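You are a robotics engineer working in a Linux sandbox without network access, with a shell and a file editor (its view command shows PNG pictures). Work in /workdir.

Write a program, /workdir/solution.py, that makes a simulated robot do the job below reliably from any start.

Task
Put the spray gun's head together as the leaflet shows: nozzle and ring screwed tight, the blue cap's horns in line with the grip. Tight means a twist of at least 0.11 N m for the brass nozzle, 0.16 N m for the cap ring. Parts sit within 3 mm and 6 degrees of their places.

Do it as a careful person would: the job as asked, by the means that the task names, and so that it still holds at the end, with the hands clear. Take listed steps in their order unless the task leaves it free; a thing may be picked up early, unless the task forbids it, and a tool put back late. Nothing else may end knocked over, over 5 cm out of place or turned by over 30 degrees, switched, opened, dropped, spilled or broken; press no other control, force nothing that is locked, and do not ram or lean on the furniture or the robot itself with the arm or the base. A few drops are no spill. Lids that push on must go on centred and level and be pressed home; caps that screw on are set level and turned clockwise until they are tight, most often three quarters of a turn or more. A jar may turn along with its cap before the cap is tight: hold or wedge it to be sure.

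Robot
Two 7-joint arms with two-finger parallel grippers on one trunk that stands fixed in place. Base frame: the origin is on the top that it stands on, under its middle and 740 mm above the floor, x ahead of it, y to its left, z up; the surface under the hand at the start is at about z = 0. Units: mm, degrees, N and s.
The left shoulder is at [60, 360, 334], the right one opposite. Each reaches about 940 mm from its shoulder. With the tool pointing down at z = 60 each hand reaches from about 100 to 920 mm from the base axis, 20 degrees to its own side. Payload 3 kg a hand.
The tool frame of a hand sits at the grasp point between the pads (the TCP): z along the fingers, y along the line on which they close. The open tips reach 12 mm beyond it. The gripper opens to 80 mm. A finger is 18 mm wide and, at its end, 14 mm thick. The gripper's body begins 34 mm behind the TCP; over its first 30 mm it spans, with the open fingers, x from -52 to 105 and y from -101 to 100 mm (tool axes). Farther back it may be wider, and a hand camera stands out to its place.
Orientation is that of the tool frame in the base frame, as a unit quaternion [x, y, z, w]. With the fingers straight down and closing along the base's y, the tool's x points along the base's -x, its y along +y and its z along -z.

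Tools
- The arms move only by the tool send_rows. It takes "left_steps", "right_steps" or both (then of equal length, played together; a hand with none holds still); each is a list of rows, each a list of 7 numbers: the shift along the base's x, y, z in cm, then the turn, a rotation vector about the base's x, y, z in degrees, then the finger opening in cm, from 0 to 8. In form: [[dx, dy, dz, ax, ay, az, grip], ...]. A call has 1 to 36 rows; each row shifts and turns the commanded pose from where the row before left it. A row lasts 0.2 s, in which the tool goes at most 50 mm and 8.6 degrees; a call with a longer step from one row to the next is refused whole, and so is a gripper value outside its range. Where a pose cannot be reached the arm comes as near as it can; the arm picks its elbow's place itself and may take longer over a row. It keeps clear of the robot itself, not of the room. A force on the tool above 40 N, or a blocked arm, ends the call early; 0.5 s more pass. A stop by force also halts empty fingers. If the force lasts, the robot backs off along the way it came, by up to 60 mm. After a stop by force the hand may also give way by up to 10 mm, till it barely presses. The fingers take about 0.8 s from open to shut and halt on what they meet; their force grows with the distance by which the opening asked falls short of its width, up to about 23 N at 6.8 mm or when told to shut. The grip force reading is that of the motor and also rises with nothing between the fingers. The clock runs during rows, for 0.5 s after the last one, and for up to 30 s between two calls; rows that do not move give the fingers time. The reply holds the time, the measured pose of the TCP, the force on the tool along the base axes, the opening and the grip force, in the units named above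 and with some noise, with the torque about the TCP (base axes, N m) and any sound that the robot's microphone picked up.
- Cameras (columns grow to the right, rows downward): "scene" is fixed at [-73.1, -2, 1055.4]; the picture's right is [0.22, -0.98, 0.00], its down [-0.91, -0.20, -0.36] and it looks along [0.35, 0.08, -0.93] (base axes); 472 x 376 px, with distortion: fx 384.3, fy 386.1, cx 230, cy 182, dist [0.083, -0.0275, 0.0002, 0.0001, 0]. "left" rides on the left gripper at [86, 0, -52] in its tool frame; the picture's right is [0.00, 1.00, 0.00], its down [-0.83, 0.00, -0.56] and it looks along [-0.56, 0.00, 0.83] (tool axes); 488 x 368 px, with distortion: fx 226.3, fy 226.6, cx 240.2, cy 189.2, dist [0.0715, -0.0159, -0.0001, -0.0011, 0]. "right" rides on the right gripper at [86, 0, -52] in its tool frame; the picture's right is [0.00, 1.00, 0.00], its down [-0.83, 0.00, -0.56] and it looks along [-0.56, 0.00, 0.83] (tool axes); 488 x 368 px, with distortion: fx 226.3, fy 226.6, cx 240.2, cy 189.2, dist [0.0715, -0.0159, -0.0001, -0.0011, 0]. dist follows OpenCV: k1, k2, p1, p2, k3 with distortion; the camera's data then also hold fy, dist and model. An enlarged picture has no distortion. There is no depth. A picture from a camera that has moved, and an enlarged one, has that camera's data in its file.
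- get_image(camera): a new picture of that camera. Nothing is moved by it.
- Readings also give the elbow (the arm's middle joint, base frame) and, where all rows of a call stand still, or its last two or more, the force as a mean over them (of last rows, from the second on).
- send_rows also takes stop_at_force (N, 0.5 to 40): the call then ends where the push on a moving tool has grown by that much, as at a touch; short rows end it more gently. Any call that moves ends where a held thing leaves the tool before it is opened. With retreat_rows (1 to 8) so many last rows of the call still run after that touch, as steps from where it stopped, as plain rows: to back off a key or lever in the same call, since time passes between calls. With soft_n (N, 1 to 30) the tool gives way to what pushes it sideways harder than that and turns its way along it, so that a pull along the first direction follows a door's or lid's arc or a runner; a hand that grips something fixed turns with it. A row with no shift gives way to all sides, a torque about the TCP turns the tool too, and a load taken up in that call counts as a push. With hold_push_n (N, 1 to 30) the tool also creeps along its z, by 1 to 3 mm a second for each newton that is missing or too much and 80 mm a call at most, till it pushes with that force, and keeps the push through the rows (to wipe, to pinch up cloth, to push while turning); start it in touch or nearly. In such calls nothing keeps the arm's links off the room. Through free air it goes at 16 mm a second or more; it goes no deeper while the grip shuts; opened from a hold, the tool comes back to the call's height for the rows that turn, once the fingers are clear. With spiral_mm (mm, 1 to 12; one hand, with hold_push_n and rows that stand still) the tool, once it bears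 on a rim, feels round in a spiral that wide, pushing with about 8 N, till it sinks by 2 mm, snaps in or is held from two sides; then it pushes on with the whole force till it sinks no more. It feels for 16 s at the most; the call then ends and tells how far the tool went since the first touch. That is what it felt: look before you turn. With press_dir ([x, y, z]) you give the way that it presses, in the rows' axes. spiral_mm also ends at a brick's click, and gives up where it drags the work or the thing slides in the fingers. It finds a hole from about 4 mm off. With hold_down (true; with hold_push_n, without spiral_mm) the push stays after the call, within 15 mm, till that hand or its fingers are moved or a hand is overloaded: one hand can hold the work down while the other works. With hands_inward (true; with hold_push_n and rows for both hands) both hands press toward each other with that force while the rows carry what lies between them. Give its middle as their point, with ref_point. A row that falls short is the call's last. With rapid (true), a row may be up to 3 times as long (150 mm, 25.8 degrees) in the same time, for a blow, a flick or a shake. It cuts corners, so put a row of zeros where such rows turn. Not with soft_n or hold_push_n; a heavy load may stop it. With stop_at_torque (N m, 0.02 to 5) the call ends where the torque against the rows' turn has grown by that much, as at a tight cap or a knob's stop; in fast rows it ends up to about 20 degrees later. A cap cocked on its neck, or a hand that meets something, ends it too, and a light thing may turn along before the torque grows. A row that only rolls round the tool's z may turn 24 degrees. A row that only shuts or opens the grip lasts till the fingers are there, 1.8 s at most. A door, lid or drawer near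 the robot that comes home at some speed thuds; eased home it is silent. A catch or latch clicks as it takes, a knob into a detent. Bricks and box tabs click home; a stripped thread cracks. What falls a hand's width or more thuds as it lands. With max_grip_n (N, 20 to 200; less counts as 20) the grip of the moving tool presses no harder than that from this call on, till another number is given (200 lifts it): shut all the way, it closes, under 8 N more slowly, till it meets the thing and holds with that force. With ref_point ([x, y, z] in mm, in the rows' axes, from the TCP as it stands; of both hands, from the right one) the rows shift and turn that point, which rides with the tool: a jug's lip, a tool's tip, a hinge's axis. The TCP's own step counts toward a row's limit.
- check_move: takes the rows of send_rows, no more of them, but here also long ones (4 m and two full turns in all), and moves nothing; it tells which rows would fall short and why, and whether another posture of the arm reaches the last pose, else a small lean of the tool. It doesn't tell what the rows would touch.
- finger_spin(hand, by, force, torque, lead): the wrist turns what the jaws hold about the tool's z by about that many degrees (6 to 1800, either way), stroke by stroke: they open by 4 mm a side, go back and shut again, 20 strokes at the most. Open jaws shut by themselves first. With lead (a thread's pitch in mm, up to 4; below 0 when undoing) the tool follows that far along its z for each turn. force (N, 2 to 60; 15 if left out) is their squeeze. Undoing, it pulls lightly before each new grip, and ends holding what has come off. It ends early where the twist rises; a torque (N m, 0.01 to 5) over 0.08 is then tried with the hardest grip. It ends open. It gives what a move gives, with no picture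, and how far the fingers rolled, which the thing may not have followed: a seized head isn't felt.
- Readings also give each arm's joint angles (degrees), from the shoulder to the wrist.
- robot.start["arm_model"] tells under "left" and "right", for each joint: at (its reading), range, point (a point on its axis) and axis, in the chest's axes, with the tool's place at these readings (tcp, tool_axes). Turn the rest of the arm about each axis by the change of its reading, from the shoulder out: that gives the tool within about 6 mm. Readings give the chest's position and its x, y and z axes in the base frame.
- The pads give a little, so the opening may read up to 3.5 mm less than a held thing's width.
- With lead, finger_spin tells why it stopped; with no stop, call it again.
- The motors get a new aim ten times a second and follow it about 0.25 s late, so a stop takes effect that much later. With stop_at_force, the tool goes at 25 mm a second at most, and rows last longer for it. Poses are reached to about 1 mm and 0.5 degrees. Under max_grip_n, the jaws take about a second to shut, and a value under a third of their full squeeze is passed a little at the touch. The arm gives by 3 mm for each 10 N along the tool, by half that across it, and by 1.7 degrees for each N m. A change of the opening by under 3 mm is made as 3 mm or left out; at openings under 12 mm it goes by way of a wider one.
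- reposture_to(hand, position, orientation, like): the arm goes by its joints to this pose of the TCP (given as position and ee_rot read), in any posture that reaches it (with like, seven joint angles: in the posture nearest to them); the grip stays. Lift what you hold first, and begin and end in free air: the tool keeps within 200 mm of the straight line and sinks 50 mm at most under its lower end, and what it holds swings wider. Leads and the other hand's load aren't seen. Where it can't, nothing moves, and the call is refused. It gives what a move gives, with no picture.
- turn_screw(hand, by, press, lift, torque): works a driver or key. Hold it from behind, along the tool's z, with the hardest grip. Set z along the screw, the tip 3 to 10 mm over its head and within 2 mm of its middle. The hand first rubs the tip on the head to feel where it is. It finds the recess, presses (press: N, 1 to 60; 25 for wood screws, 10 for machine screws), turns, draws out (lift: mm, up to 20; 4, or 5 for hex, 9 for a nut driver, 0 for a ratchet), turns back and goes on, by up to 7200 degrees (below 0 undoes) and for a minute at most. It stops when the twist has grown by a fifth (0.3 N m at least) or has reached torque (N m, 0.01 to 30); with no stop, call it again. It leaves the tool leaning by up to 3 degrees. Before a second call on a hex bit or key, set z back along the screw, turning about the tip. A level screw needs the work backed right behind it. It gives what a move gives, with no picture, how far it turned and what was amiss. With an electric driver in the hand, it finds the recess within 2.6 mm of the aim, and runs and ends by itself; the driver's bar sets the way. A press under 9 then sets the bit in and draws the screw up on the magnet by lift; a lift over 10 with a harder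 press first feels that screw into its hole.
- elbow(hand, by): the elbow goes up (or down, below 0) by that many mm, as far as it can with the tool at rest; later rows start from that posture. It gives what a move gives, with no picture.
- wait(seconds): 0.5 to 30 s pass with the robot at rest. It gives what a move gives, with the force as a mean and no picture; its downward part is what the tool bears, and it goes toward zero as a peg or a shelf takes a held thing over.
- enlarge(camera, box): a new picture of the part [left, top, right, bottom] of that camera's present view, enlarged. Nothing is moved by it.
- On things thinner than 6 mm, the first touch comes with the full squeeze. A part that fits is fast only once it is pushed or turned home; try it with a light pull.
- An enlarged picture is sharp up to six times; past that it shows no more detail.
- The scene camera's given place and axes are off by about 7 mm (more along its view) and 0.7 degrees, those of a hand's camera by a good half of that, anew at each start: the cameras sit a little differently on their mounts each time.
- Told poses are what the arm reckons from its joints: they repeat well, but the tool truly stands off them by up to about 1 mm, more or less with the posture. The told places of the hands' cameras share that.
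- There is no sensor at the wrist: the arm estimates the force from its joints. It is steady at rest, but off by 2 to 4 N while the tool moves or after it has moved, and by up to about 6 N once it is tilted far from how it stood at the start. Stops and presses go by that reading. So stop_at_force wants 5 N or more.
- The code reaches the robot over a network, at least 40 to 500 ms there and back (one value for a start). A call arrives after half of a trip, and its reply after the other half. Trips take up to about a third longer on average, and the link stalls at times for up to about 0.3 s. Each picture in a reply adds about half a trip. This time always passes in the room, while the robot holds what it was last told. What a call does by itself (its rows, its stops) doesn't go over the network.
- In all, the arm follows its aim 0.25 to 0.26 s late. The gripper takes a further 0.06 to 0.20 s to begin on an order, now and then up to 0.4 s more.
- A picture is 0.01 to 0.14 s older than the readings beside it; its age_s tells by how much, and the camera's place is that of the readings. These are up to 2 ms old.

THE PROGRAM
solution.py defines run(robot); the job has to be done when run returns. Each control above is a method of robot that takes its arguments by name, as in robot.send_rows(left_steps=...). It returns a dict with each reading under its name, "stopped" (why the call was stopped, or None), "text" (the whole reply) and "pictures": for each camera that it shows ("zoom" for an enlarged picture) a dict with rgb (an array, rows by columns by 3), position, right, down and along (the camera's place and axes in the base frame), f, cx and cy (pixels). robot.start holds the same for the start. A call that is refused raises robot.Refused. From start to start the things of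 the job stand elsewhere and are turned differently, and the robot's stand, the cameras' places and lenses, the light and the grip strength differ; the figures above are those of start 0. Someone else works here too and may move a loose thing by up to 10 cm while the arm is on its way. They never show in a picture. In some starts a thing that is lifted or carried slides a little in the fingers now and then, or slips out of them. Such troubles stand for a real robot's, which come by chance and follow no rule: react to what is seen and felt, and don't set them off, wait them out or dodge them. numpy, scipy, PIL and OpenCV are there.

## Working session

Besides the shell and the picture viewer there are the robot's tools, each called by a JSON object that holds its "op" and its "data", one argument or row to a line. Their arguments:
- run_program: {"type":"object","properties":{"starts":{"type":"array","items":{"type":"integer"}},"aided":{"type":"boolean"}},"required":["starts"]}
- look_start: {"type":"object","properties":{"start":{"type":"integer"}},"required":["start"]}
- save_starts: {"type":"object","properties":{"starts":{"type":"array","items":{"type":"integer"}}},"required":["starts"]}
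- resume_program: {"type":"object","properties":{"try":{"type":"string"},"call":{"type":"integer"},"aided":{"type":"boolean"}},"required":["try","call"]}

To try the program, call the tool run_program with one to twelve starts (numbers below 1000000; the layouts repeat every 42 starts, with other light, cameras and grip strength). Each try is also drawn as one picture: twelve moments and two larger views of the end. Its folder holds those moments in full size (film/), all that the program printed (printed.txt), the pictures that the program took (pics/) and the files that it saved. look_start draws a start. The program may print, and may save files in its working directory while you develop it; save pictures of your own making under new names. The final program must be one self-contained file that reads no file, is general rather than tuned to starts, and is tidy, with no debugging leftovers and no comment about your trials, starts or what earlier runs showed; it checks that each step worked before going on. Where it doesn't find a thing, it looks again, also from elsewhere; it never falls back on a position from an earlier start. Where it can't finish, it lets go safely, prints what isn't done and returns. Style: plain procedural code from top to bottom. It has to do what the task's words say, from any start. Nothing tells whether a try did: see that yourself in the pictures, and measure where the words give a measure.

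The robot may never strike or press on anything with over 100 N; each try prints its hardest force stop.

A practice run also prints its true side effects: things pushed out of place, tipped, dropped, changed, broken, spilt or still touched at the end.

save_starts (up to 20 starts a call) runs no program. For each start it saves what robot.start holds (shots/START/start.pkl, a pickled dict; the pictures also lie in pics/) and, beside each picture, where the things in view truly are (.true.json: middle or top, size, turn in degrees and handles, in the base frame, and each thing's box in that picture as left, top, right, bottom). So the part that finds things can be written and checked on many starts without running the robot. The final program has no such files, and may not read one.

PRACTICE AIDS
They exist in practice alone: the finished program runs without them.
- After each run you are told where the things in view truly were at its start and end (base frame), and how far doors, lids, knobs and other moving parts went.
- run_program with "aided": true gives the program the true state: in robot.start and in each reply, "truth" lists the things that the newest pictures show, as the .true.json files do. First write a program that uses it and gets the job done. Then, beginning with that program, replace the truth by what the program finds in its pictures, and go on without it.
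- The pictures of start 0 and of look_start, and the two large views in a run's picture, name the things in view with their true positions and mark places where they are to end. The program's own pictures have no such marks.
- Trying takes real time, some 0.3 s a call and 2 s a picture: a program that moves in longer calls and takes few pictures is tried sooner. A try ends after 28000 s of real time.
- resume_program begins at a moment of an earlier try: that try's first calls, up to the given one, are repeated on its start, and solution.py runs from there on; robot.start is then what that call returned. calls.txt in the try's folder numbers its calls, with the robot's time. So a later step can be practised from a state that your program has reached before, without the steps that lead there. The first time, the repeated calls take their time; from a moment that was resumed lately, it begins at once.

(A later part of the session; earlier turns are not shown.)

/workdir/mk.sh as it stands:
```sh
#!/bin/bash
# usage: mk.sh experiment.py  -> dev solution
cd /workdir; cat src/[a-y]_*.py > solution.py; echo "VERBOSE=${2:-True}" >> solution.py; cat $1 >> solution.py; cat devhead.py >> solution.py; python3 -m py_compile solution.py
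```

```bash
cd /workdir && cat src/f_plan.py
```

```text
# ---------------------------------------------------------------- choosing grips

# Where the fingers may take a part: its radius there, and from which height to which.
GRIP_ZONES = {"seal": (9.3, 0.0, 9.0), "nozzle": (9.6, 0.0, 10.5), "baffle": (16.5, 0.0, 9.0),
              "cap": (13.5, 3.5, 22.0), "ring": (22.2, 7.5, 19.0)}
# From up to this tilt a part drops onto its lower face when it is let go.
RIGHTING_TILT = {"seal": 45.0, "nozzle": 33.0, "baffle": 50.0, "cap": 36.0, "ring": 45.0}
EITHER_HAND = dict.fromkeys(HANDS, 0.0)
STAND_OFF = 50.0
LIFT = 15.0
TIP = 11.2
PAD_CORNERS = np.array([(x, 0, z) for x in (-9, 9) for z in (-5.5, TIP)], float)


def tilt_of(pose):
    return angle(pose[1][:, 2], EZ)


def middle_of(name, pose):
    return pose[0] + pose[1][:, 2] * SHAPES[name].height / 2


def stand_off(pose):
    return shifted(pose, -pose[1][:, 2] * STAND_OFF)


def parts_gap(w, balls, but):
    solids = [(pose[0], pose[0] + pose[1][:, 2] * SHAPES[name].height, SHAPES[name].radius)
              for name, pose in w.parts.items() if name != but]
    return (solids_distance(balls[..., :3], solids) - balls[..., 3]).min(-1) if solids else np.full(balls.shape[:-2], 99.0)


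def hand_slack(w, name, positions, rotations, widths):
    """By how much the hand clears its surroundings at these poses, with the fingers at each of the widths."""
    body = place_balls(HAND_BALLS, positions, rotations)
    fingers = place_balls(np.vstack([finger_balls(width) for width in widths]), positions, rotations)
    return np.min([ground_gap(w, body) - 2.5, gun_gap(w, body) - 2.5, room_gap(w, body) - 2.5, parts_gap(w, body, name) - 2,
                   gun_gap(w, fingers) - 2, room_gap(w, fingers) - 2, parts_gap(w, fingers, name) - 1.5], 0)


def tip_gap(w, positions, rotations, widths):
    """How far the finger tips stay off the table and, with some margin sideways, off the board."""
    x, y, z = np.meshgrid([-9, -4.5, 0, 4.5, 9], np.arange(min(widths) / 2, max(widths) / 2 + 15.9, 2), [TIP, 5, -2])
    points = np.c_[x.ravel(), np.minimum(y.ravel(), max(widths) / 2 + 14), z.ravel()]
    points = np.vstack([points, points * [1, -1, 1]]) @ np.swapaxes(rotations, -1, -2) + positions[..., None, :]
    return (points[..., 2] - ground_level(w, points, 1.5)).min(-1)


RELEASE_LEANS = np.arange(-48.0, 31, 1.5)
RELEASE_UPS = np.array([leaning(0, lean)[2] for lean in RELEASE_LEANS])
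RELEASE_HEIGHTS = np.maximum(1.0 - (PAD_CORNERS @ RELEASE_UPS.T).min(0),
                             5.0 - (HAND_BALLS[:, :3] @ RELEASE_UPS.T - HAND_BALLS[:, 3:]).min(0))


def release_for(name, origins, rotation):
    """How to lean the tool so that a part held at these origins is set down upright, or else flat on its side.

    Returns for each the lean, the part's tilt, the TCP's height over the surface and a cost.
    """
    tilts = angle(RELEASE_UPS, rotation[:, 2])
    depths = -origins @ RELEASE_UPS.T - (SHAPES[name].hull @ rotation.T @ RELEASE_UPS.T).min(0)
    heights = np.maximum(depths + 0.3, RELEASE_HEIGHTS)
    costs = np.where(tilts < RIGHTING_TILT[name], 5 * (tilts / RIGHTING_TILT[name]) ** 2, 14 + ((tilts - 90) / 12) ** 2) \
        + ((heights - depths) / 3) ** 2 + np.abs(RELEASE_LEANS) / 100
    best = costs.argmin(-1)
    return RELEASE_LEANS[best], tilts[best], np.take_along_axis(heights, best[..., None], -1)[..., 0], costs.min(-1)


def depth_on_pad(points):
    """How far points in the tool's frame lie inside the outline of a pad."""
    return np.minimum(9 - np.abs(points[..., 0]), np.minimum(points[..., 2] + 5.5, TIP - points[..., 2]))


def side_grips(name, pitch, seating):
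    """Ways to hold the part across its axis, pitched between the pads: poses in the tool and their costs."""
    _, low, high = GRIP_ZONES[name]
    rotation = turn(EY * pitch) @ DOWN
    axis = rotation[:, 2]
    middles = np.array([(x, 0, z) for x in np.arange(-7.5, 8, 1.5) for z in np.arange(0, 14, 0.5)])
    origins = middles - axis * (low + high) / 2
    depth = depth_on_pad(origins[:, None] + axis * np.linspace(low, high, 12)[:, None])
    cover = np.clip(depth / 3, 0, 1).mean(1) * (high - low) / min(high - low, 13)
    keep = cover > 0.3
    if seating or name == "cap":
        keep &= ((PAD_CORNERS - origins[:, None]) @ axis).min(1) > low + (0.9 if seating else 0)
    costs = 6 * (1 - np.minimum(cover, 1)) ** 2 + 0.01 * np.abs(middles[:, 2] - 4) + (0.06 if seating else 0.01) * middles[:, 0] ** 2
    return origins[keep], rotation, costs[keep]


def across_grips(name, pose, pitches, seating):
    """Grips across the part's axis; each is the tool's rotation, origins of the part in it, their costs and the width held."""
    axis, tilt = pose[1][:, 2], tilt_of(pose)
    level = unit(np.cross(EZ, axis)) if tilt > 3 else unit(np.cross(EY, axis))
    rolls = [r + half for r in (-12, 0, 12) for half in (0, 180)] if 55 < tilt < 125 else range(0, 360, 15)
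    for pitch in pitches:
        origins, rotation, costs = side_grips(name, pitch, seating)
        costs = costs + (0.5 * abs(pitch) if seating else release_for(name, origins, rotation)[3])
        for roll in rolls if len(origins) else ():
            closing = turn(axis * roll) @ level
            tool = np.array([np.cross(closing, axis), closing, axis]).T @ rotation.T
            if angle(tool[:, 2], -EZ) < 48:
                yield tool, origins, costs, 2 * GRIP_ZONES[name][0]


def seating_grips(name, pose):
    """Grips with which the part can be put on the gun."""
    return across_grips(name, pose, (0, -6, 6) if tilt_of(pose) < 55 else (), True)


def turning_grips(name, pose):
    """Grips with which the part can be stood up, or at least be laid down better."""
    axis, height = pose[1][:, 2], SHAPES[name].height
    yield from across_grips(name, pose, np.arange(-180, 180, 4.5) if tilt_of(pose) > 55 else range(-90, 91, 9), False)
    for side, lean in itertools.product((1, -1), (0, -15, 15)) if 55 < tilt_of(pose) < 125 and name != "cap" else ():
        ahead = turn(axis * lean) @ unit(axis * axis[2] - EZ)
        origins = grid(span(4, 2), [-side * height / 2], range(9))
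        costs = 2 + 0.1 * np.abs(origins[:, 0]) + 0.02 * origins[:, 2] ** 2 + release_for(name, origins, swing(EZ, side * EY))[3]
        yield np.array([np.cross(side * axis, ahead), side * axis, ahead]).T, origins, costs, height


def carrying_grips(name, pose):
    """Grips at any angle to the part, good only for carrying it out of a tight place."""
    offsets = grid(span(7.5, 2.5), [0], np.arange(0, 11, 1.2))
    for yaw, lean, roll in grid(range(0, 360, 15), span(39, 13), span(26, 13)):
        tool = leaning(yaw, lean) @ turn(EX * roll)
        hull = SHAPES[name].hull @ pose[1].T @ tool
        left, right = (hull[side * hull[:, 1] > (side * hull[:, 1]).max() - 1].mean(0) for side in (1, -1))
        origins = offsets - (left + right) / 2
        depth = np.minimum(depth_on_pad(origins + left), depth_on_pad(origins + right))
        keep = depth > 1
        if keep.any():
            costs = 10 + (angle(left - right, EY) / 15) ** 2 + 6 * np.clip(1 - depth / 6, 0, 1) ** 2
            yield tool, origins[keep], costs[keep], np.ptp(hull[:, 1])


def find_grips(w, name, pose, family):
    """Those grips of a family that touch nothing else, cheapest first."""
    grips = []
    for tool, origins, costs, width in family(name, pose):
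        positions = pose[0] - origins @ tool.T
        for play, extra in ((14, 0.0), (8, 0.7)):
            widths = (width - 1, width + play)
            gap = tip_gap(w, positions, tool, widths)
            cost = np.where((gap > 1.0) & (costs < 25), costs + extra + 0.5 * np.clip(2 - gap, 0, 1), np.inf)
            k = cost.argmin()
            if not np.isfinite(cost[k]):
                continue
            way = positions[k] + grid([0, LIFT], np.linspace(0, STAND_OFF, 3)) @ [EZ, -tool[:, 2]]
            slack = hand_slack(w, name, way, tool, widths).min()
            if slack > 0:
                risk = 1.5 * max(1 - slack / 11, 0) + 6 * max(1 - slack / 3.5, 0) + (angle(tool[:, 2], -EZ) / 45) ** 2
                grips.append(SimpleNamespace(pose=(positions[k], tool), width=width, opening=width + play, family=family,
                                             cost=cost[k] + risk))
                break
    return sorted(grips, key=lambda grip: grip.cost)


def grip_options(w, grips, hands, most=40):
    """Arm options for the grips, cheapest first; each carries its grip. hands holds a cost for each hand."""
    options = []
    for first in range(0, len(grips), most):
        batch = grips[first:first + most]
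        paths = [[stand_off(g.pose), shifted(stand_off(g.pose), EZ * LIFT), g.pose] for g in batch]
        for hand, cost in hands.items():
            for option in reach_options(w, hand, paths, cost + np.array([g.cost for g in batch])):
                option.grip = batch[option.index]
                options.append(option)
        if options and min(option.cost for option in options) < batch[-1].cost + 7:
            break
    return sorted(options, key=lambda option: option.cost)


def plan_pick(w, name, pose):
    """Options for taking the part straight to the gun or, where those are poor, for laying it down better."""
    options = []
    for family, hands, extra, enough in ((seating_grips, w.fitters, 0, 14), (turning_grips, EITHER_HAND, 8, 33),
                                         (carrying_grips, EITHER_HAND, 16, 0)):
        options += grip_options(w, find_grips(w, name, pose, family), {hand: cost + extra for hand, cost in hands.items()})
        if any(option.cost < enough for option in options):
            break
    return sorted(options, key=lambda option: option.cost)


def free_spots(w, name):
    """Level places on the board and the table round it, with a cost for what stands near."""
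    spots = (w.board[0] + grid(span(200, 25), span(360, 30), [0]) @ w.board[1].T) * [1, 1, 0]
    spots[:, 2], beside = ground_level(w, spots, 0), beside_board(w, spots)
    balls = np.c_[spots + 20 * EZ, np.zeros(len(spots))][:, None]
    tall = np.concatenate([balls, balls + [0, 0, 60, 0]], 1)
    near = np.min([gun_gap(w, tall) - 35, room_gap(w, tall) - 35, parts_gap(w, balls, name) - 25, 1.5 * np.abs(beside) - 25]
                  + [np.linalg.norm(spots - arm.foot, axis=1) - 200 for arm in w.arms.values()], 0) - SHAPES[name].radius / 2
    keep = (near > 10) & (spots[:, 0] > 120) & (ground_level(w, spots, 40) <= BOARD_SIZE[2])
    return spots[keep], 4 * np.clip(1 - near[keep] / 60, 0, 1) + (beside[keep] > 0)


def plan_set_down(w, hand, name, held, width):
    """Options for setting the held part down where it is easy to take up again."""
    lean, tilt, height, _ = release_for(name, *held)
    spots, costs = free_spots(w, name)
    reach = {h: np.linalg.norm(spots - w.arms[h].foot, axis=1) for h in HANDS}
    awkward = {h: np.clip((np.abs(reach[h] - 520) - 130) / 50, 0, 9) ** 2 for h in HANDS}
    costs = costs + awkward[hand] + np.min([awkward[h] for h in w.fitters], 0) \
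        + np.linalg.norm(spots - tool_pose(w, hand)[0], axis=1) / 150
    chosen = []
    for k in np.argsort(costs):
        if len(chosen) < 8 and all(np.linalg.norm(spots[k] - spots[j]) > 50 for j in chosen):
            chosen.append(k)
    poses, pose_costs = [], []
    for k, yaw in itertools.product(chosen, range(0, 360, 30)):
        rotation = leaning(yaw, lean)
        poses.append((spots[k] + EZ * height - rotation @ middle_of(name, held) * [1, 1, 0], rotation))
        pose_costs.append(costs[k])
    positions, rotations = np.array([p[0] for p in poses]), np.array([p[1] for p in poses])
    slack = np.min([hand_slack(w, name, positions + EZ * rise, rotations, (width, width + 16)) for rise in (0, 25, 50)], 0)
    pose_costs = np.where(slack > 3, pose_costs, np.inf)
    options, verdicts, good = reach_options(w, hand, [[shifted(p, EZ * STAND_OFF), p] for p in poses], pose_costs), {}, []
    for option in options:
        if option.index not in verdicts and len(verdicts) < 14:
            position, rotation = compose(option.pose, held)
            upright = tilt < RIGHTING_TILT[name]
            axis = EZ if upright else unit(rotation[:, 2] * [1, 1, 0])
            level = option.pose[0][2] - height
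            lying = (position * [1, 1, 0] + EZ * (level + (0 if upright else SHAPES[name].radius)), swing(EZ, axis))
            grips = find_grips(w, name, lying, seating_grips if upright else turning_grips)
            later = grip_options(w, grips, w.fitters if upright else EITHER_HAND)
            verdicts[option.index] = later[0].cost - (0 if upright else 6) if later else np.inf
        option.cost += verdicts.get(option.index, np.inf)
        if np.isfinite(option.cost):
            good.append(option)
            if verdicts[option.index] < 7 and len(good) >= 4:
                break
    return sorted(good, key=lambda option: option.cost)
```

```bash
cd /workdir && cat src/g_job.py; cat devhead.py; cat sm.py
```

```text
# ---------------------------------------------------------------- taking a part up and putting it down

def approach(w, name):
    """Bring an open hand near the part and look at it from there; returns the hand and its grip."""
    for _ in range(4):
        option = take_option(w, plan_pick(w, name, w.parts[name]))
        if not option:
            raise Setback("no hand gets at it")
        if not look_closely(w, option.hand, name):
            w.failures.append((option.hand, option.pose))
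            raise Setback("it is not where it was seen")
        position, rotation = tool_pose(w, option.hand)
        grips = [(grip.cost + 0.15 * swung, k, grip) for k, grip in enumerate(find_grips(w, name, w.parts[name], option.grip.family))
                 for swung in [np.linalg.norm(rotvec(grip.pose[1] @ rotation.T))]
                 if swung < 14 and np.linalg.norm(stand_off(grip.pose)[0] - position) < 22 and grip.cost < option.grip.cost + 3]
        if grips:
            return option.hand, min(grips)[2]
    w.failures.append((option.hand, option.pose))
    raise Setback("it looks different from each side")


def look_at_held(w, hand, name, also=()):
    """Check that the hand still has the part; returns its pose in the tool (None if unclear) and the view."""
    if not holding(w, hand):
        raise Setback("it has left the fingers")
    view = close_view(w, hand, [middle_of(name, compose(tool_pose(w, hand), w.held[hand])), *also], SHAPES[name].radius + 12)
    held, shifted_in_grip = find_held(view, name, w.held[hand])
    if held and shifted_in_grip:
        w.held[hand] = held
    return held, view


def close_on(w, hand, name, pose, least, most):
    """Shut the fingers on the part at this pose, and tell by their opening whether they have it; note how."""
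    if not least < set_grip(w, hand, 0) < most:
        set_grip(w, hand, most + 10)
        return False
    held = compose(inverse(tool_pose(w, hand)), pose)
    axis = held[1][:, 2]
    square = EY * np.sign(axis[1]) if abs(axis[1]) > 0.7 else axis * [1, 0, 1]
    rotation = swing(axis, square) @ held[1] if angle(axis, square) < 14 else held[1]
    origin = middle_of(name, held) - rotation[:, 2] * SHAPES[name].height / 2
    across = (origin + SHAPES[name].hull @ rotation.T)[:, 1]
    w.held[hand] = origin - EY * (across.min() + across.max()) / 2, rotation
    return True


def take_up(w, name):
    """Pick the loose part up; returns the hand, and whether it can take the part to the gun as it holds it."""
    hand, grip = approach(w, name)
    print('GRIP', name, hand, grip.family is seating_grips, grip.family.__name__, grip.pose[0], grip.pose[1][:, 2], grip.pose[1][:, 1], compose(inverse(grip.pose), w.parts[name])[0], round(grip.cost, 1))  #DBG
    if abs(w.grip[hand] - grip.opening) > 3:
        set_grip(w, hand, grip.opening)
    if slide_to(w, hand, stand_off(grip.pose)):
        slide_to(w, hand, grip.pose, step=8, stop_at_force=12)
    widths = (4, grip.width + 4) if grip.family is carrying_grips else (grip.width - 4, grip.width + 2)
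    if np.linalg.norm(tool_pose(w, hand)[0] - grip.pose[0]) > 2.5 or not close_on(w, hand, name, w.parts[name], *widths):
        w.failures.append((hand, grip.pose))
        slide_to(w, hand, stand_off(grip.pose), stop_at_force=20)
        raise Setback("the fingers did not get round it")
    forget(w, name)
    send(w, hand, [(EZ * LIFT, STILL[1])] + [(-grip.pose[1][:, 2] * STAND_OFF / 3, STILL[1])] * 3 + [STILL])
    held, _ = look_at_held(w, hand, name)
    return hand, bool(held) and angle(held[1][:, 2], -EZ) < 14 and grip.family is seating_grips


def set_down(w, hand, name):
    """Put the held part down where it is easy to take, upright if the grip allows it."""
    width = width_of(w, hand)
    option = take_option(w, plan_set_down(w, hand, name, w.held[hand], width))
    if not option:
        raise Setback("there is no place to set it down")
    position, rotation = option.pose
    held = look_at_held(w, hand, name)[0] or w.held[hand]
    lowest = min(((held[0] + SHAPES[name].hull @ held[1].T) @ rotation[2]).min() - 0.3,
                 -RELEASE_HEIGHTS[angle(RELEASE_UPS, rotation[2]).argmin()])
    slide_to(w, hand, (np.r_[position[:2], ground_level(w, position, 0) - lowest], rotation), step=8, stop_at_force=7)
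    w.parts[name] = compose(tool_pose(w, hand), held)
    print('DOWN', name, w.parts[name][0], tilt_of(w.parts[name]))  #DBG
    set_grip(w, hand, width + 15)
    act(w, "wait", seconds=0.5)
    slide(w, hand, EZ * STAND_OFF, rest=1)
    if not look_closely(w, hand, name):
        forget(w, name)


# ---------------------------------------------------------------- working at the head

# How far over a part's lower face the TCP stands to turn it on the head.
TURNING_HEIGHT = {"seal": 12.5, "nozzle": 14.5, "baffle": 12.5, "cap": 24.0, "ring": 21.0}
# The threads: their pitch, and in N m the twist that ends the running down and that of the last pull.
THREADS = {"nozzle": SimpleNamespace(pitch=1.0, snug=0.13, tight=0.18), "ring": SimpleNamespace(pitch=1.5, snug=0.19, tight=0.27)}
ROOM_TO_ROLL = (0, -40, 0, 40, 0)
EMPTY_GRIP = 12 * EZ, DOWN


def over_head(w, held, level, yaw):
    """The tool pose that has the held part on the head's axis, at this level and turned by yaw."""
    return compose(compose(w.gun, (EZ * level, turn(EZ * yaw))), inverse(held))


def head_options(w, hand, held, level, yaws, rolls=ROOM_TO_ROLL, costs=0.0):
    """Arm options for bringing a held part down the head's axis, with room to roll the hand there."""
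    return reach_options(w, hand, [[over_head(w, held, w.stack_top + 40, yaw)]
                                   + [over_head(w, held, level, yaw + roll) for roll in rolls] for yaw in yaws], costs)


def choose_fitters(w):
    """Note which hands can work at the head, each with what it costs over the better one."""
    costs = {hand: option.cost for hand in HANDS for option in head_options(w, hand, EMPTY_GRIP, 0, range(0, 360, 30))[:1]}
    if not costs:
        raise Trouble("no hand gets to the gun's head")
    w.fitters = {hand: (cost - min(costs.values())) / 2 for hand, cost in costs.items()}


def near_head(w, hand):
    offset = tool_pose(w, hand)[0] - w.gun[0]
    return np.hypot(*offset[:2]) < 30 and offset[2] < 130


def hand_over_head(w, name, anew=False):
    """Have an open hand stand straight over the head; returns it."""
    hand = next((hand for hand in HANDS if near_head(w, hand)), None)
    if anew or not hand:
        options = [option for hand in w.fitters for option in head_options(w, hand, EMPTY_GRIP, 0, range(0, 360, 30))]
        option = take_option(w, options)
        if not option:
            raise Setback("no hand gets to the head")
        hand = option.hand
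    if abs(w.grip[hand] - 2 * GRIP_ZONES[name][0] - 11) > 3:
        set_grip(w, hand, 2 * GRIP_ZONES[name][0] + 11)
    position, rotation = tool_pose(w, hand)
    height = w.gun[0][2] + w.stack_top + 22
    if position[2] < height - 8:
        slide(w, hand, EZ * (height - position[2]), rest=1)
    pose = np.r_[w.gun[0][:2], height], swing(rotation[:, 2], -EZ) @ rotation
    if np.linalg.norm(pose[0] - tool_pose(w, hand)[0]) > 8 or angle(rotation[:, 2], -EZ) > 1.5:
        slide_to(w, hand, pose, rest=1)
    return hand


def level_of(w, name):
    return w.seated[name][0][2]


def sits_well(w, name):
    pose = w.seated[name]
    return HOME[name] - 2.2 < pose[0][2] < SET_ON[name] + 2.2 and np.hypot(*pose[0][:2]) < 2.2 and tilt_of(pose) < 5


def note_seated(w, name, pose):
    """Note the part's pose on the head, or with no pose that it is off."""
    w.seated.pop(name, None)
    if pose:
        w.seated[name] = pose
    w.stack_top = max([27.0] + [level_of(w, part) + SHAPES[part].height for part in w.seated])
    w.stack_radius = max([6.0] + [SHAPES[part].radius for part in w.seated])


def look_at_head(w, name):
    """See with an open hand whether and how the part sits on the head, from another side too if need be."""
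    for anew in (False, True):
        hand = hand_over_head(w, name, anew)
        view = close_view(w, hand, [w.gun[0] - 10 * EZ, w.gun[0] + EZ * (w.stack_top + 5)], 26)
        pose = find_head(w, view, but=name) and find_on_gun(w, view, name)
        if pose:
            break
        w.failures.append((hand, (w.gun[0] + EMPTY_GRIP[0], tool_pose(w, hand)[1])))
    note_seated(w, name, pose)
    if pose and sits_well(w, name):
        straight = swing(pose[1][:, 2], EZ) @ pose[1]
        note_seated(w, name, (EZ * (pose[0][2] if name in THREADS else HOME[name]), straight))
    return bool(pose)


def line_up(w, hand, name, yaw):
    """Bring the held part just over the head by sight; returns its pose in the tool, or None if that fails at this yaw."""
    for _ in range(4):
        held, view = look_at_held(w, hand, name, [w.gun[0]])
        if not held or angle(held[1][:, 2], -EZ) > 16:
            raise Setback("it sits askew in the fingers")
        if not find_head(w, view, (SHAPES[name], compose(view.tool, held))):
            break
        aim = over_head(w, held, w.stack_top + 4, yaw)
        near = np.linalg.norm(aim[0] - tool_pose(w, hand)[0]) < 3
        if not slide_to(w, hand, aim, step=12, rest=1):
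            break
        if near:
            return held
    return None


def lower_on(w, hand, name, held, yaw, search_width):
    """Lower the lined-up part onto the head, feeling round for its way if it bears on a rim; tells whether it went on."""
    def level():
        print('LEVEL', name, local(compose(tool_pose(w, hand), held)[0], w.gun))  #DBG
        return local(compose(tool_pose(w, hand), held)[0], w.gun)[2]

    entered = max(SET_ON[name] + 1.2, ENTRY[name] - 6)
    slide_to(w, hand, over_head(w, held, SET_ON[name] - 1.5, yaw), step=4, stop_at_force=6)
    if level() > entered:
        send(w, hand, [STILL] * 4, hold_push_n=5, spiral_mm=search_width)
    if level() > entered:
        slide(w, hand, EZ * (w.stack_top + 8 - level()), step=12, rest=1)
        return False
    return True


def set_on(w, hand, name):
    """Take the held part to the gun, lower it onto the head and let go."""
    yaws, yaw = np.arange(0, 360, 20), None
    rolls, costs = ((0,), 10.0 * (yaws % 180 > 0)) if name == "cap" else (ROOM_TO_ROLL, 0.0)
    for search_width in (2, 3, 3, 4):
        if yaw is None:
            option = take_option(w, head_options(w, hand, w.held[hand], SET_ON[name], yaws, rolls, costs))
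            if not option:
                raise Setback("the hand does not get it to the gun")
            yaw = yaws[option.index]
        held = line_up(w, hand, name, yaw)
        if not held:
            w.failures.append((hand, option.pose))
            yaw = None
        elif lower_on(w, hand, name, held, yaw, search_width):
            set_grip(w, hand, width_of(w, hand) + 11)
            note_seated(w, name, (EZ * SET_ON[name], np.eye(3)))
            return
    raise Setback("it does not go on")


def reach_round(w, name):
    """Lower an open hand round the part on the head; returns the hand."""
    hand = hand_over_head(w, name)
    middle = middle_of(name, compose(w.gun, w.seated[name]))
    goal = middle + EZ * (TURNING_HEIGHT[name] - SHAPES[name].height / 2), tool_pose(w, hand)[1]
    slide_to(w, hand, (np.r_[goal[0][:2], tool_pose(w, hand)[0][2]], goal[1]))
    slide_to(w, hand, goal, step=8, stop_at_force=10)
    if tool_pose(w, hand)[0][2] > goal[0][2] + 2.5:
        raise Setback("the fingers do not get round it on the head")
    return hand


def take_off(w, name):
    """Lift a part that sits badly off the head again; returns the hand."""
    hand = reach_round(w, name)
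    width = 2 * GRIP_ZONES[name][0]
    if not close_on(w, hand, name, compose(w.gun, w.seated[name]), width - 4, width + 2):
        rise(w, hand, 70)
        park(w, hand)
        note_seated(w, name, None)
        raise Setback("the fingers do not get hold of it on the head")
    level = level_of(w, name)
    note_seated(w, name, None)
    slide(w, hand, EZ * (w.stack_top + 25 - level), step=8, rest=1, stop_at_force=20)
    return hand


def spin(w, name, by, torque):
    """Turn a threaded part and look at it afterwards; tells whether the twist rose to the torque."""
    hand = reach_round(w, name)
    act(w, "finger_spin", hand=hand, by=by, force=15, torque=torque, lead=float(np.sign(by)) * THREADS[name].pitch)
    twisted = "twist" in (w.reading["stopped"] or "")
    w.aim[hand] = tool_pose(w, hand)[0]
    set_grip(w, hand, 2 * GRIP_ZONES[name][0] + 11)
    if not look_at_head(w, name):
        raise Setback("it is no longer on the head")
    w.robot.tr(name)  #DBG
    return twisted


def screw_tight(w, name):
    """Run the part down its thread till it is home and the twist rises, and pull it tight; tells whether that worked."""
    idle = 0
    while idle < 3:
        before = level_of(w, name)
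        twisted = spin(w, name, 1800, THREADS[name].snug)
        if twisted and level_of(w, name) < HOME[name] + 1.2:
            w.robot.snap(w)  #DBG
            for _ in range(3):
                if spin(w, name, 90, THREADS[name].tight):
                    break
            return True
        idle += level_of(w, name) > before - 0.4
    return False


def unscrew(w, name):
    """Turn a threaded part back till it rises no more."""
    for _ in range(4):
        before = level_of(w, name)
        spin(w, name, -540, 2 * THREADS[name].tight)
        if not before + 0.5 < level_of(w, name) < SET_ON[name] - 0.4:
            return


def horn_error(w):
    """By how much the cap's horns are turned out of line with the gun's grip."""
    rotation = w.seated["cap"][1]
    return (np.degrees(np.arctan2(rotation[1, 0], rotation[0, 0])) + 90) % 180 - 90


def align_horns(w):
    """Turn the cap on the head till its horns are in line with the grip; tells whether they are."""
    for _ in range(8):
        error = horn_error(w)
        print('HORN', error)  #DBG
        if abs(error) < 1.8:
            break
        hand = reach_round(w, "cap")
        set_grip(w, hand, 0)
        turned = slide_to(w, hand, (w.aim[hand], turn(-EZ * np.clip(error, -35, 35)) @ tool_pose(w, hand)[1]), rest=2)
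        set_grip(w, hand, 2 * GRIP_ZONES["cap"][0] + 11)
        if not turned:
            hand_over_head(w, "cap")
            hand_over_head(w, "cap", anew=True)
        if not look_at_head(w, "cap"):
            raise Setback("the cap is no longer on the head")
    return abs(horn_error(w)) < 3.5


def tighten_ring(w):
    """Screw the ring tight with the horns in line, slackening it again if it has dragged the cap round."""
    for _ in range(3):
        if not screw_tight(w, "ring"):
            return False
        if not look_at_head(w, "cap"):
            raise Trouble("the cap does not show under the ring")
        print('HORN', horn_error(w))  #DBG
        if abs(horn_error(w)) < 3.2:
            return True
        spin(w, "ring", -120, 2 * THREADS["ring"].tight)
        align_horns(w)
    screw_tight(w, "ring")
    raise Trouble("the horns do not stay in line with the grip")


def make_fast(w, name):
    """Do what a part needs once it is on the head; tells whether that worked."""
    if name == "nozzle":
        return screw_tight(w, name)
    if name == "cap":
        return align_horns(w)
    return name != "ring" or tighten_ring(w)


# ---------------------------------------------------------------- the job

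def get_clear(w, name):
    """After a setback: lift the hands off the work and give up what is no longer known."""
    for hand in HANDS:
        if hand in w.held and not holding(w, hand):
            w.last_seen[name] = tool_pose(w, hand)[0]
            set_grip(w, hand, 2 * SHAPES[name].radius + 14)
        if near_head(w, hand):
            slide(w, hand, EZ * max(w.gun[0][2] + w.stack_top + 45 - tool_pose(w, hand)[0][2], 0), step=12, stop_at_force=20)
    forget(w, name)


def locate(w, name):
    """Find a part whose place is not known, on the head or about the board."""
    at_head = name in w.seated or any(near_head(w, hand) for hand in HANDS)
    if not (at_head and look_at_head(w, name) or search(w, name) or look_at_head(w, name)):
        raise Trouble(f"the {name} is not to be seen")


def fit_part(w, name):
    """Get the part onto the head and make it fast, by as many changes of grip and new beginnings as that takes."""
    for _ in range(16):
        w.robot.snap(w)  #DBG
        try:
            for hand in list(w.held):
                set_down(w, hand, name)
            if name not in w.parts:
                locate(w, name)
            if name in w.seated and sits_well(w, name) and make_fast(w, name):
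                return
            if name in w.seated and name in THREADS and level_of(w, name) < SET_ON[name] + 2.2:
                unscrew(w, name)
            hand, ready = (take_off(w, name), True) if name in w.seated else take_up(w, name)
            if ready:
                set_on(w, hand, name)
        except Setback as setback:
            print(f"The {name}: {setback}. Beginning again.")
            get_clear(w, name)
    raise Trouble(f"the {name} could not be put on")


def stand_back(w, name):
    """Put down what is still held, and take the hands away from the work."""
    for hand in HANDS:
        try:
            if holding(w, hand):
                set_down(w, hand, name)
        except Setback:
            if holding(w, hand):
                slide(w, hand, -EZ * tool_pose(w, hand)[0][2], stop_at_force=6)
        if hand in w.held or w.grip[hand] == 0:
            set_grip(w, hand, width_of(w, hand) + 12)
        if tool_pose(w, hand)[0][2] < 300:
            rise(w, hand, 60)
            park(w, hand)


def job(robot):
    w = make_world(robot)
    robot.w = w  #DBG
    to_do = list(ORDER)
    try:
        for hand in HANDS:
            calibrate_camera(w, hand)
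        survey(w)
        choose_fitters(w)
        for name in ORDER:
            fit_part(w, name)
            to_do.remove(name)
        print("The head is together: nozzle and ring are tight, and the horns are in line with the grip.")
    except (Trouble, Setback, robot.Refused) as trouble:
        print(f"Stopping: {trouble}. Not done: {', '.join(to_do)}.")
    stand_back(w, to_do[0] if to_do else None)

import pickle as _pk, time as _tm, traceback as _tb
np.set_printoptions(suppress=True,linewidth=220,precision=1)
class Spy:
    """logs calls and pictures"""
    def __init__(s,robot,verbose=True):
        s._r=robot; s.h="right"; s.start=robot.start; s.Refused=robot.Refused; s.log=[]; s.n=0; s.last=robot.start; s.tag=''; s.verbose=verbose; s.w=None; s.t0=_tm.time(); s.truth=None; s.snaps={}
    def __getattr__(s,name):
        f=getattr(s._r,name)
        def call(**kw):
            try: r=f(**kw)
            except s.Refused as e:
                print(f'  [{s.n}] REFUSED',name,str(e)[:300]); raise
            s.n+=1
            if r.get('truth'): s.truth={t['name']:t for t in r['truth']}
            if r.get('pictures'):
                for c,p in r['pictures'].items():
                    w=s.w
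                    s.log.append(dict(n=s.n,tag=s.tag,camera=kw.get('camera'),pic=p,state={k:v for k,v in s.last.items() if k not in('pictures','text','truth')},truth=r.get('truth'),
                        mount=w and dict(w.mount),told_mount=w and dict(w.told_mount),gun=w and w.gun,board=w and w.board,leaflet=w and w.leaflet,parts=w and dict(w.parts),seated=w and dict(w.seated),held=w and dict(w.held),stack=w and (w.stack_top,w.stack_radius),by=_tb.extract_stack()[-4].name))
            elif 't' in r:
                s.last=r
                h=kw.get('hand') or ('left' if 'left_steps' in kw else 'right' if 'right_steps' in kw else getattr(s,'h','right')); s.h=h
                ex=[l for l in r['text'].split('\n') if not l.startswith(('t:','left_','right_','chest','left joints','right joints','head pan'))]
                if s.verbose or ex or r['stopped']:
                    o={k:v for k,v in kw.items() if k not in('left_steps','right_steps','hand','position','orientation','like')}
                    dq=f" dq{np.abs(np.array(r[h+'_joint angles'])-kw['like']).max():.0f}" if 'like' in kw else ''
                    print(f"  [{s.n}] {r['t']} {name[:6]} {h[0]} {o or ''} p{r[h+'_position']} F{r[h+'_contact_force']} T{r[h+'_wrist_torque']} w{r[h+'_width']}/{r[h+'_finger_force']} q{np.round(r[h+'_joint angles']).astype(int).tolist()}{dq}",r['stopped'] or '',ex or '')
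            return r
        return call
    def snap(s,w):
        d={k:v for k,v in vars(w).items() if k not in('robot','reading','lens')}; d['reading']={k:v for k,v in w.reading.items() if k not in('pictures','truth','arm_model')}
        d['lens']={c:{**{k:v for k,v in p.items() if k!='rgb'},'size':p['rgb'].shape} for c,p in w.lens.items()}
        s.snaps[s.n]=_pk.dumps(d); print('SNAP',s.n,s.last['t'])
    def restore(s,blob,n):
        import base64,zlib
        w=SimpleNamespace(robot=s,**_pk.loads(zlib.decompress(base64.b64decode(blob)))); s.w=w; s.n=n
        for p in w.lens.values(): p['rgb']=np.zeros(p['size'],np.uint8)
        act(w,'wait',seconds=.5)
        return w
    def save(s):
        _pk.dump(dict(start=s.start,log=s.log,snaps=s.snaps),open('log.pkl','wb')); print('calls',s.n,'pics',len(s.log),'real',round(_tm.time()-s.t0),'cpu',round(_tm.process_time()))
    def tr(s,*names):
        for n,t in (s.truth or {}).items():
            if any(k in n for k in names): print('     TRUTH',n,t['centre'],'yaw',t['yaw'],'tilt',t['tilt'],t['foot_top_z'])
def run(robot):
    import sys
    spy=Spy(robot,True); out=sys.stdout
    if not VERBOSE: sys.stdout=open('dbg.txt','w',buffering=1)
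    try: job(spy)
    except Exception:
        _tb.print_exc(file=sys.stdout); print(_tb.format_exc().split('\n')[-2][:200],file=out)
    finally: spy.save(); sys.stdout=out
import sys,glob,re
for d in sorted(glob.glob(f'/workdir/runs/{sys.argv[1]}_*'),key=lambda s:int(s.split('start')[-1])):
    try: L=open(d+'/dbg.txt').read().split('\n')
    except FileNotFoundError: L=open(d+'/printed.txt').read().split('\n')
    out=[];n=''
    for l in L:
        m=re.match(r'\s+\[(\d+)\]',l)
        if m: n=m.group(1)
        if l.startswith('GRIP'): p=l.split(); out.append(p[1][:3]+p[2][0].upper()+('' if p[3]=='True' else '*'))
        elif 'Beginning' in l or l.startswith('Stopping'): out.append(f'<{n} '+l.replace('. Beginning again.','')+'>')
        elif l.startswith('   refused'): out.append(f'({n} '+re.sub(r'\s+',' ',l.strip()).replace('.','')+')')
        elif l.startswith('NO ROUTE'): out.append(f'({n} NOROUTE)')
        elif l.startswith('HORN'): out.append('h%.1f'%float(l.split()[1]))
        elif 'leant' in l or 'blocked' in l or 'passed its limit' in l: out.append(f'!!{n}')
        elif m and re.search(r'sound|heard|thud|crack|click|slid|left the',l): out.append(f'[{n} '+l[l.index(' q[')+30:][:110]+']')
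        elif 'finger ' in l and 'rolled' in l: out.append('s'+re.search(r"rolled: ([-\d]+)",l).group(1)+('t' if 'twist at' in l else ''))
        elif 'spiral' in l: out.append('@')
        elif l.startswith('The head is'): out.append('OK')
        elif 'Error' in l: out.append(l)
    print(d.split('_start')[-1]+':',' '.join(out))
```

```bash
cd /workdir && ./mk.sh e0.py False && cp -r src src_034
```

```text
(no output)
```

{"op": "run_program", "data": {
  "starts": [21,9,20,22,23,25,26,27,28,29,32,34],
  "aided": true
}}

```text
start 21: the program ran to its end; ended at 347 s after 141 calls; force stops 0; side effects: none; picture: runs/034_start21/film.png
truly, at the start (base frame, mm): nozzle seal middle [209.0, 330.0, 10.0], turned -164.0 degrees; air baffle middle [286.0, 393.0, 14.0], turned 7.0 degrees; air cap middle [196.0, -100.0, 18.0], turned -84.0 degrees; brass nozzle middle [199.0, -32.0, 9.0], turned 127.0 degrees; cap ring middle [379.0, -15.0, 20.0], turned -143.0 degrees; spray gun leaflet middle [595.0, 161.0, 133.0], turned -86.0 degrees; spray gun middle [310.0, 163.0, 93.0], turned -90.0 degrees; spray gun work board middle [330.0, 150.0, 5.0], turned -90.0 degrees
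truly, at the end (base frame, mm): nozzle seal middle [165.0, 387.0, 5.0], turned -166.0 degrees; air baffle middle [286.0, 393.0, 14.0], turned 7.0 degrees; air cap middle [196.0, -100.0, 18.0], turned -84.0 degrees; brass nozzle middle [199.0, -32.0, 9.0], turned 127.0 degrees; cap ring middle [379.0, -15.0, 20.0], turned -143.0 degrees; spray gun middle [310.0, 163.0, 93.0], turned -90.0 degrees; spray gun work board middle [330.0, 150.0, 5.0], turned -90.0 degrees

start 9: the program ran to its end; ended at 612 s after 209 calls; force stops 0; side effects: none; picture: runs/034_start9/film.png
truly, at the start (base frame, mm): nozzle seal middle [235.0, 168.0, 14.0], turned -86.0 degrees; air baffle middle [420.0, 254.0, 14.0], turned -97.0 degrees; air cap middle [316.0, -308.0, 18.0], turned -142.0 degrees; brass nozzle middle [268.0, -224.0, 18.0], turned 14.0 degrees; cap ring middle [404.0, -90.0, 20.0], turned -151.0 degrees; spray gun leaflet middle [576.0, -69.0, 133.0], turned -92.0 degrees; spray gun middle [310.0, 13.0, 93.0], turned -90.0 degrees
truly, at the end (base frame, mm): air baffle middle [310.0, -6.0, 154.0], turned -49.0 degrees; air cap middle [310.0, -6.0, 176.0], turned -94.0 degrees; brass nozzle middle [310.0, -5.0, 170.0], turned 120.0 degrees; cap ring middle [310.0, -5.0, 154.0], turned -163.0 degrees

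start 20: the program ran to its end; ended at 544 s after 208 calls; force stops 0; side effects: none; picture: runs/034_start20/film.png
truly, at the start (base frame, mm): nozzle seal middle [171.0, 152.0, 5.0], turned 144.0 degrees; air baffle middle [228.0, 235.0, 14.0], turned -110.0 degrees; air cap middle [225.0, -184.0, 27.0], turned -54.0 degrees; brass nozzle middle [224.0, -271.0, 18.0], turned -160.0 degrees; cap ring middle [302.0, -298.0, 16.0], turned -157.0 degrees; spray gun leaflet middle [571.0, 50.0, 133.0], turned -88.0 degrees; spray gun middle [310.0, 13.0, 93.0], turned -90.0 degrees; spray gun work board middle [330.0, 0.0, 5.0], turned -90.0 degrees
truly, at the end (base frame, mm): nozzle seal middle [310.0, -5.0, 153.0], turned 163.0 degrees; air baffle middle [309.0, -6.0, 154.0], turned 139.0 degrees; air cap middle [310.0, -5.0, 176.0], turned -90.0 degrees; brass nozzle middle [310.0, -5.0, 170.0], turned 104.0 degrees; cap ring middle [310.0, -5.0, 154.0], turned -50.0 degrees

start 22: the program ran to its end; ended at 475 s after 198 calls; force stops 0; side effects: none; picture: runs/034_start22/film.png
truly, at the start (base frame, mm): nozzle seal middle [141.0, 135.0, 5.0], turned -104.0 degrees; air baffle middle [448.0, 137.0, 13.0], turned -87.0 degrees; air cap middle [414.0, -103.0, 27.0], turned -110.0 degrees; brass nozzle middle [212.0, -51.0, 18.0], turned -89.0 degrees; cap ring middle [403.0, -242.0, 20.0], turned 77.0 degrees; spray gun leaflet middle [604.0, 4.0, 133.0], turned -83.0 degrees; spray gun middle [310.0, 13.0, 93.0], turned -90.0 degrees
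truly, at the end (base frame, mm): air baffle middle [309.0, -5.0, 154.0], turned 102.0 degrees; air cap middle [310.0, -5.0, 176.0], turned -91.0 degrees; brass nozzle middle [310.0, -5.0, 170.0], turned -81.0 degrees; cap ring middle [310.0, -5.0, 154.0], turned 81.0 degrees

start 23: the program ran to its end; ended at 594 s after 236 calls; force stops 0; side effects: none; picture: runs/034_start23/film.png
truly, at the start (base frame, mm): nozzle seal middle [229.0, 202.0, 14.0], turned -112.0 degrees; air baffle middle [254.0, 286.0, 11.0], turned -66.0 degrees; air cap middle [397.0, -310.0, 18.0], turned -99.0 degrees; brass nozzle middle [206.0, 57.0, 9.0], turned 19.0 degrees; cap ring middle [418.0, 92.0, 20.0], turned -81.0 degrees; spray gun leaflet middle [620.0, 41.0, 133.0], turned -92.0 degrees
truly, at the end (base frame, mm): air cap middle [310.0, -5.0, 176.0], turned -90.0 degrees; brass nozzle middle [310.0, -5.0, 170.0], turned 99.0 degrees; cap ring middle [310.0, -5.0, 154.0], turned -92.0 degrees

start 25: the program ran to its end; ended at 783 s after 271 calls; force stops 0; side effects: none; picture: runs/034_start25/film.png
truly, at the start (base frame, mm): air baffle middle [209.0, 266.0, 11.0], turned -27.0 degrees; air cap middle [335.0, -176.0, 27.0], turned 99.0 degrees; cap ring middle [418.0, -55.0, 20.0], turned -165.0 degrees; spray gun leaflet middle [570.0, -29.0, 133.0], turned -89.0 degrees; spray gun middle [310.0, 13.0, 93.0], turned -90.0 degrees; spray gun work board middle [330.0, 0.0, 5.0], turned -90.0 degrees
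truly, at the end (base frame, mm): air baffle middle [310.0, -4.0, 154.0], turned -115.0 degrees; air cap middle [309.0, -5.0, 176.0], turned 90.0 degrees; brass nozzle middle [310.0, -5.0, 170.0], turned -150.0 degrees; cap ring middle [418.0, -55.0, 20.0], turned -165.0 degrees; spray gun leaflet middle [570.0, -29.0, 133.0], turned -89.0 degrees; spray gun middle [310.0, 13.0, 93.0], turned -90.0 degrees; spray gun work board middle [330.0, 0.0, 5.0], turned -90.0 degrees

start 26: the program ran to its end; ended at 611 s after 219 calls; force stops 0; side effects: none; picture: runs/034_start26/film.png
truly, at the start (base frame, mm): nozzle seal middle [226.0, 265.0, 14.0], turned -84.0 degrees; air baffle middle [376.0, 312.0, 14.0], turned 37.0 degrees; air cap middle [371.0, -80.0, 27.0], turned -144.0 degrees; brass nozzle middle [157.0, -193.0, 10.0], turned 142.0 degrees; cap ring middle [169.0, -40.0, 20.0], turned -21.0 degrees; spray gun leaflet middle [546.0, 6.0, 133.0], turned -93.0 degrees; spray gun middle [260.0, 63.0, 93.0], turned -90.0 degrees
truly, at the end (base frame, mm): nozzle seal middle [259.0, 45.0, 153.0], turned -143.0 degrees; air baffle middle [260.0, 45.0, 154.0], turned -85.0 degrees; air cap middle [260.0, 45.0, 176.0], turned -90.0 degrees; brass nozzle middle [260.0, 45.0, 170.0], turned -101.0 degrees; cap ring middle [260.0, 45.0, 154.0], turned -71.0 degrees

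start 27: the program ran to its end; ended at 710 s after 261 calls; force stops 0; side effects: none; picture: runs/034_start27/film.png
truly, at the start (base frame, mm): nozzle seal middle [284.0, 287.0, 14.0], turned -95.0 degrees; air baffle middle [418.0, 262.0, 14.0], turned 117.0 degrees; air cap middle [197.0, 118.0, 22.0], turned 104.0 degrees; brass nozzle middle [196.0, 187.0, 9.0], turned -44.0 degrees; cap ring middle [283.0, -156.0, 20.0], turned 36.0 degrees; spray gun leaflet middle [580.0, 51.0, 133.0], turned -93.0 degrees; spray gun middle [310.0, 113.0, 93.0], turned -90.0 degrees; spray gun work board middle [330.0, 100.0, 5.0], turned -90.0 degrees
truly, at the end (base frame, mm): nozzle seal middle [310.0, 95.0, 153.0], turned -139.0 degrees; air baffle middle [310.0, 95.0, 154.0], turned 135.0 degrees; air cap middle [310.0, 95.0, 176.0], turned 89.0 degrees; cap ring middle [310.0, 95.0, 154.0], turned 8.0 degrees

start 28: the program ran to its end; ended at 862 s after 338 calls; force stops 0; side effects: none; picture: runs/034_start28/film.png
truly, at the start (base frame, mm): nozzle seal middle [195.0, 143.0, 5.0], turned -70.0 degrees; air baffle middle [351.0, 324.0, 14.0], turned 113.0 degrees; air cap middle [405.0, 135.0, 27.0], turned 33.0 degrees; brass nozzle middle [203.0, 16.0, 9.0], turned 172.0 degrees; cap ring middle [399.0, -235.0, 19.0], turned 160.0 degrees; spray gun leaflet middle [580.0, 23.0, 133.0], turned -87.0 degrees; spray gun middle [310.0, 63.0, 93.0], turned -90.0 degrees; spray gun work board middle [330.0, 50.0, 5.0], turned -90.0 degrees
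truly, at the end (base frame, mm): nozzle seal middle [310.0, 45.0, 153.0], turned 11.0 degrees; air baffle middle [309.0, 45.0, 154.0], turned 62.0 degrees; air cap middle [310.0, 44.0, 176.0], turned -91.0 degrees; brass nozzle middle [310.0, 45.0, 170.0], turned 51.0 degrees; cap ring middle [310.0, 45.0, 154.0], turned -102.0 degrees

start 29: the program ran to its end; ended at 600 s after 220 calls; force stops 0; side effects: none; picture: runs/034_start29/film.png
truly, at the start (base frame, mm): nozzle seal middle [75.0, 189.0, 5.0], turned -156.0 degrees; air baffle middle [258.0, 231.0, 14.0], turned 0.0 degrees; air cap middle [383.0, 171.0, 27.0], turned -51.0 degrees; brass nozzle middle [164.0, -209.0, 18.0], turned -113.0 degrees; cap ring middle [292.0, -153.0, 20.0], turned 61.0 degrees; spray gun leaflet middle [539.0, 95.0, 133.0], turned -86.0 degrees; spray gun middle [260.0, 63.0, 93.0], turned -90.0 degrees; spray gun work board middle [280.0, 50.0, 5.0], turned -90.0 degrees
truly, at the end (base frame, mm): air cap middle [261.0, 44.0, 176.0], turned 89.0 degrees; brass nozzle middle [260.0, 45.0, 170.0], turned 48.0 degrees; cap ring middle [260.0, 45.0, 154.0], turned 131.0 degrees

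start 32: the program ran to its end; ended at 529 s after 216 calls; force stops 0; side effects: none; picture: runs/034_start32/film.png
truly, at the start (base frame, mm): air baffle middle [209.0, 165.0, 11.0], turned 141.0 degrees; air cap middle [384.0, -134.0, 27.0], turned 175.0 degrees; brass nozzle middle [333.0, -93.0, 18.0], turned 24.0 degrees; cap ring middle [202.0, 14.0, 16.0], turned -134.0 degrees; spray gun leaflet middle [588.0, 39.0, 133.0], turned -95.0 degrees
truly, at the end (base frame, mm): air cap middle [310.0, 94.0, 176.0], turned 91.0 degrees; brass nozzle middle [310.0, 95.0, 170.0], turned -89.0 degrees; cap ring middle [310.0, 95.0, 154.0], turned 177.0 degrees

start 34: the program ran to its end; ended at 688 s after 221 calls; force stops 0; side effects: none; picture: runs/034_start34/film.png
truly, at the start (base frame, mm): nozzle seal middle [219.0, 201.0, 14.0], turned 129.0 degrees; air baffle middle [320.0, 371.0, 14.0], turned 167.0 degrees; air cap middle [327.0, -66.0, 27.0], turned -74.0 degrees; brass nozzle middle [260.0, -43.0, 18.0], turned -119.0 degrees; cap ring middle [198.0, -82.0, 16.0], turned -175.0 degrees; spray gun leaflet middle [608.0, 95.0, 133.0], turned -95.0 degrees; spray gun middle [310.0, 113.0, 93.0], turned -90.0 degrees
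truly, at the end (base frame, mm): air cap middle [309.0, 96.0, 176.0], turned 92.0 degrees; brass nozzle middle [310.0, 96.0, 170.0], turned -105.0 degrees; cap ring middle [310.0, 96.0, 154.0], turned -173.0 degrees
```

```bash
cd /workdir && python3 sm.py 034
```

```text
9: seaR @ nozL* (54 refused right [-53 -30 0 130 0 80 -40] own [267 259] 2590 partner [ 26 -14] -140) (55 refused right [-52 -31 0 127 0 84 -40] own [283 267] 2670 partner [ 26 -15] -150) nozL s1072t s90 s90 s90 (110 NOROUTE) (111 NOROUTE) bafL @ capL @ h1.6 (160 NOROUTE) (161 NOROUTE) rinR s1090 s2t s2t h-2.2 OK
20: seaR @ <55 The nozzle: it is not where it was seen> nozL* nozL* nozL s1083t s2t bafR capL h0.2 rinL s1046t s16t h-0.3 OK
21: <23 The seal: it is not where it was seen> <37 The seal: no hand gets at it> <44 The seal: no hand gets at it> <51 The seal: no hand gets at it> <58 The seal: no hand gets at it> <65 The seal: no hand gets at it> <72 The seal: no hand gets at it> <79 The seal: no hand gets at it> <86 The seal: no hand gets at it> <93 The seal: no hand gets at it> <100 The seal: no hand gets at it> <107 The seal: no hand gets at it> <114 The seal: no hand gets at it> <121 The seal: no hand gets at it> <128 The seal: no hand gets at it> <135 The seal: no hand gets at it> <135 Stopping: the seal could not be put on. Not done: seal, nozzle, baffle, cap, ring.>
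22: seaR @ nozR* nozR @ s1042t s22t bafR* bafR @ capR @ h2.0 h-0.4 rinL s1062t s1t h-2.0 OK
23: seaR @ nozR* nozR* nozR @ s1060t s67t bafR* bafR @ @ capL h-1.4 rinL @ s1030 s64t s2t h-0.6 OK
25: seaR @ nozL* <76 The nozzle: it is not where it was seen> nozL s1130 s2t s90 s90 s90 (136 NOROUTE) (139 NOROUTE) bafL* bafL @ capL @ h1.4 <202 The ring: no hand gets at it> <211 The ring: no hand gets at it> <214 The ring: no hand gets at it> <217 The ring: no hand gets at it> <220 The ring: no hand gets at it> <223 The ring: no hand gets at it> <226 The ring: no hand gets at it> <229 The ring: no hand gets at it> <232 The ring: no hand gets at it> <235 The ring: no hand gets at it> (243 NOROUTE) <250 The ring: no hand gets at it> <257 The ring: no hand gets at it> <260 The ring: no hand gets at it> <263 The ring: no hand gets at it> <266 The ring: no hand gets at it> <269 The ring: no hand gets at it> <269 Stopping: the ring could not be put on. Not done: ring.>
26: seaR @ nozL* nozL s1082t s2t (98 NOROUTE) (100 NOROUTE) (101 NOROUTE) (107 refused left [ 110 -10 -114 167 -45 13 -110] own [64 16] 160 partner [481 467] 4670) (110 NOROUTE) <111 The baffle: no hand gets at it> (118 NOROUTE) (119 NOROUTE) (126 NOROUTE) (128 NOROUTE) (129 NOROUTE) bafL @ capL @ h-7.6 h-0.8 rinL s1051t s2t h-0.9 OK
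27: seaR @ nozR* nozR* [67 140] stopped in row 5 (right hand): the held thing left the tool; the commanded pose is now the measured one [] <68 The nozzle: it has slipped out of the fingers> nozR* nozR* nozL* nozL @ s960 s139t s2t bafR @ capR @ h0.3 rinL @ s970 s87t s1t h-2.3 OK
28: seaR nozR* nozR* (64 NOROUTE) [72 ] dq19 stopped (right hand): the held thing left the tool; the commanded pose is now the measured one ['heard:] <73 The nozzle: it has slipped out of the fingers> nozR* nozR* <103 The nozzle: the fingers did not get round it> nozR* [118 3] dq46 stopped (right hand): the held thing left the tool; the commanded pose is now the measured one ['stopp] <119 The nozzle: it has slipped out of the fingers> nozR* [136  dq2 stopped (right hand): the held thing left the tool; the commanded pose is now the measured one ['stopped ] <137 The nozzle: it has slipped out of the fingers> nozR* [154 37] dq78 stopped (right hand): the held thing left the tool; the commanded pose is now the measured one ['stop] <155 The nozzle: it has slipped out of the fingers> nozR* nozL* nozL s1099t s2t bafR [243 6] stopped in row 5 (right hand): the held thing left the tool; the commanded pose is now the measured one ['s] <244 The baffle: it has slipped out of the fingers> bafR @ capR h0.0 rinR s980 s87t s1t h-1.2 OK
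29: seaR @ nozL* nozL* nozL @ s1093t s2t bafR @ capR @ h2.0 h-0.3 rinL @ s970 s107t s1t h-2.0 OK
32: seaR* seaR nozL* nozL s1060t s22t bafR @ capR h-1.9 h-0.6 rinR s1082t s2t h-0.1 OK
34: seaR @ (40 NOROUTE) (42 NOROUTE) nozL* nozL* nozL s1076t s22t bafR capR* capR h-0.5 rinL @ s940 s111t s1t h1.7 OK
```

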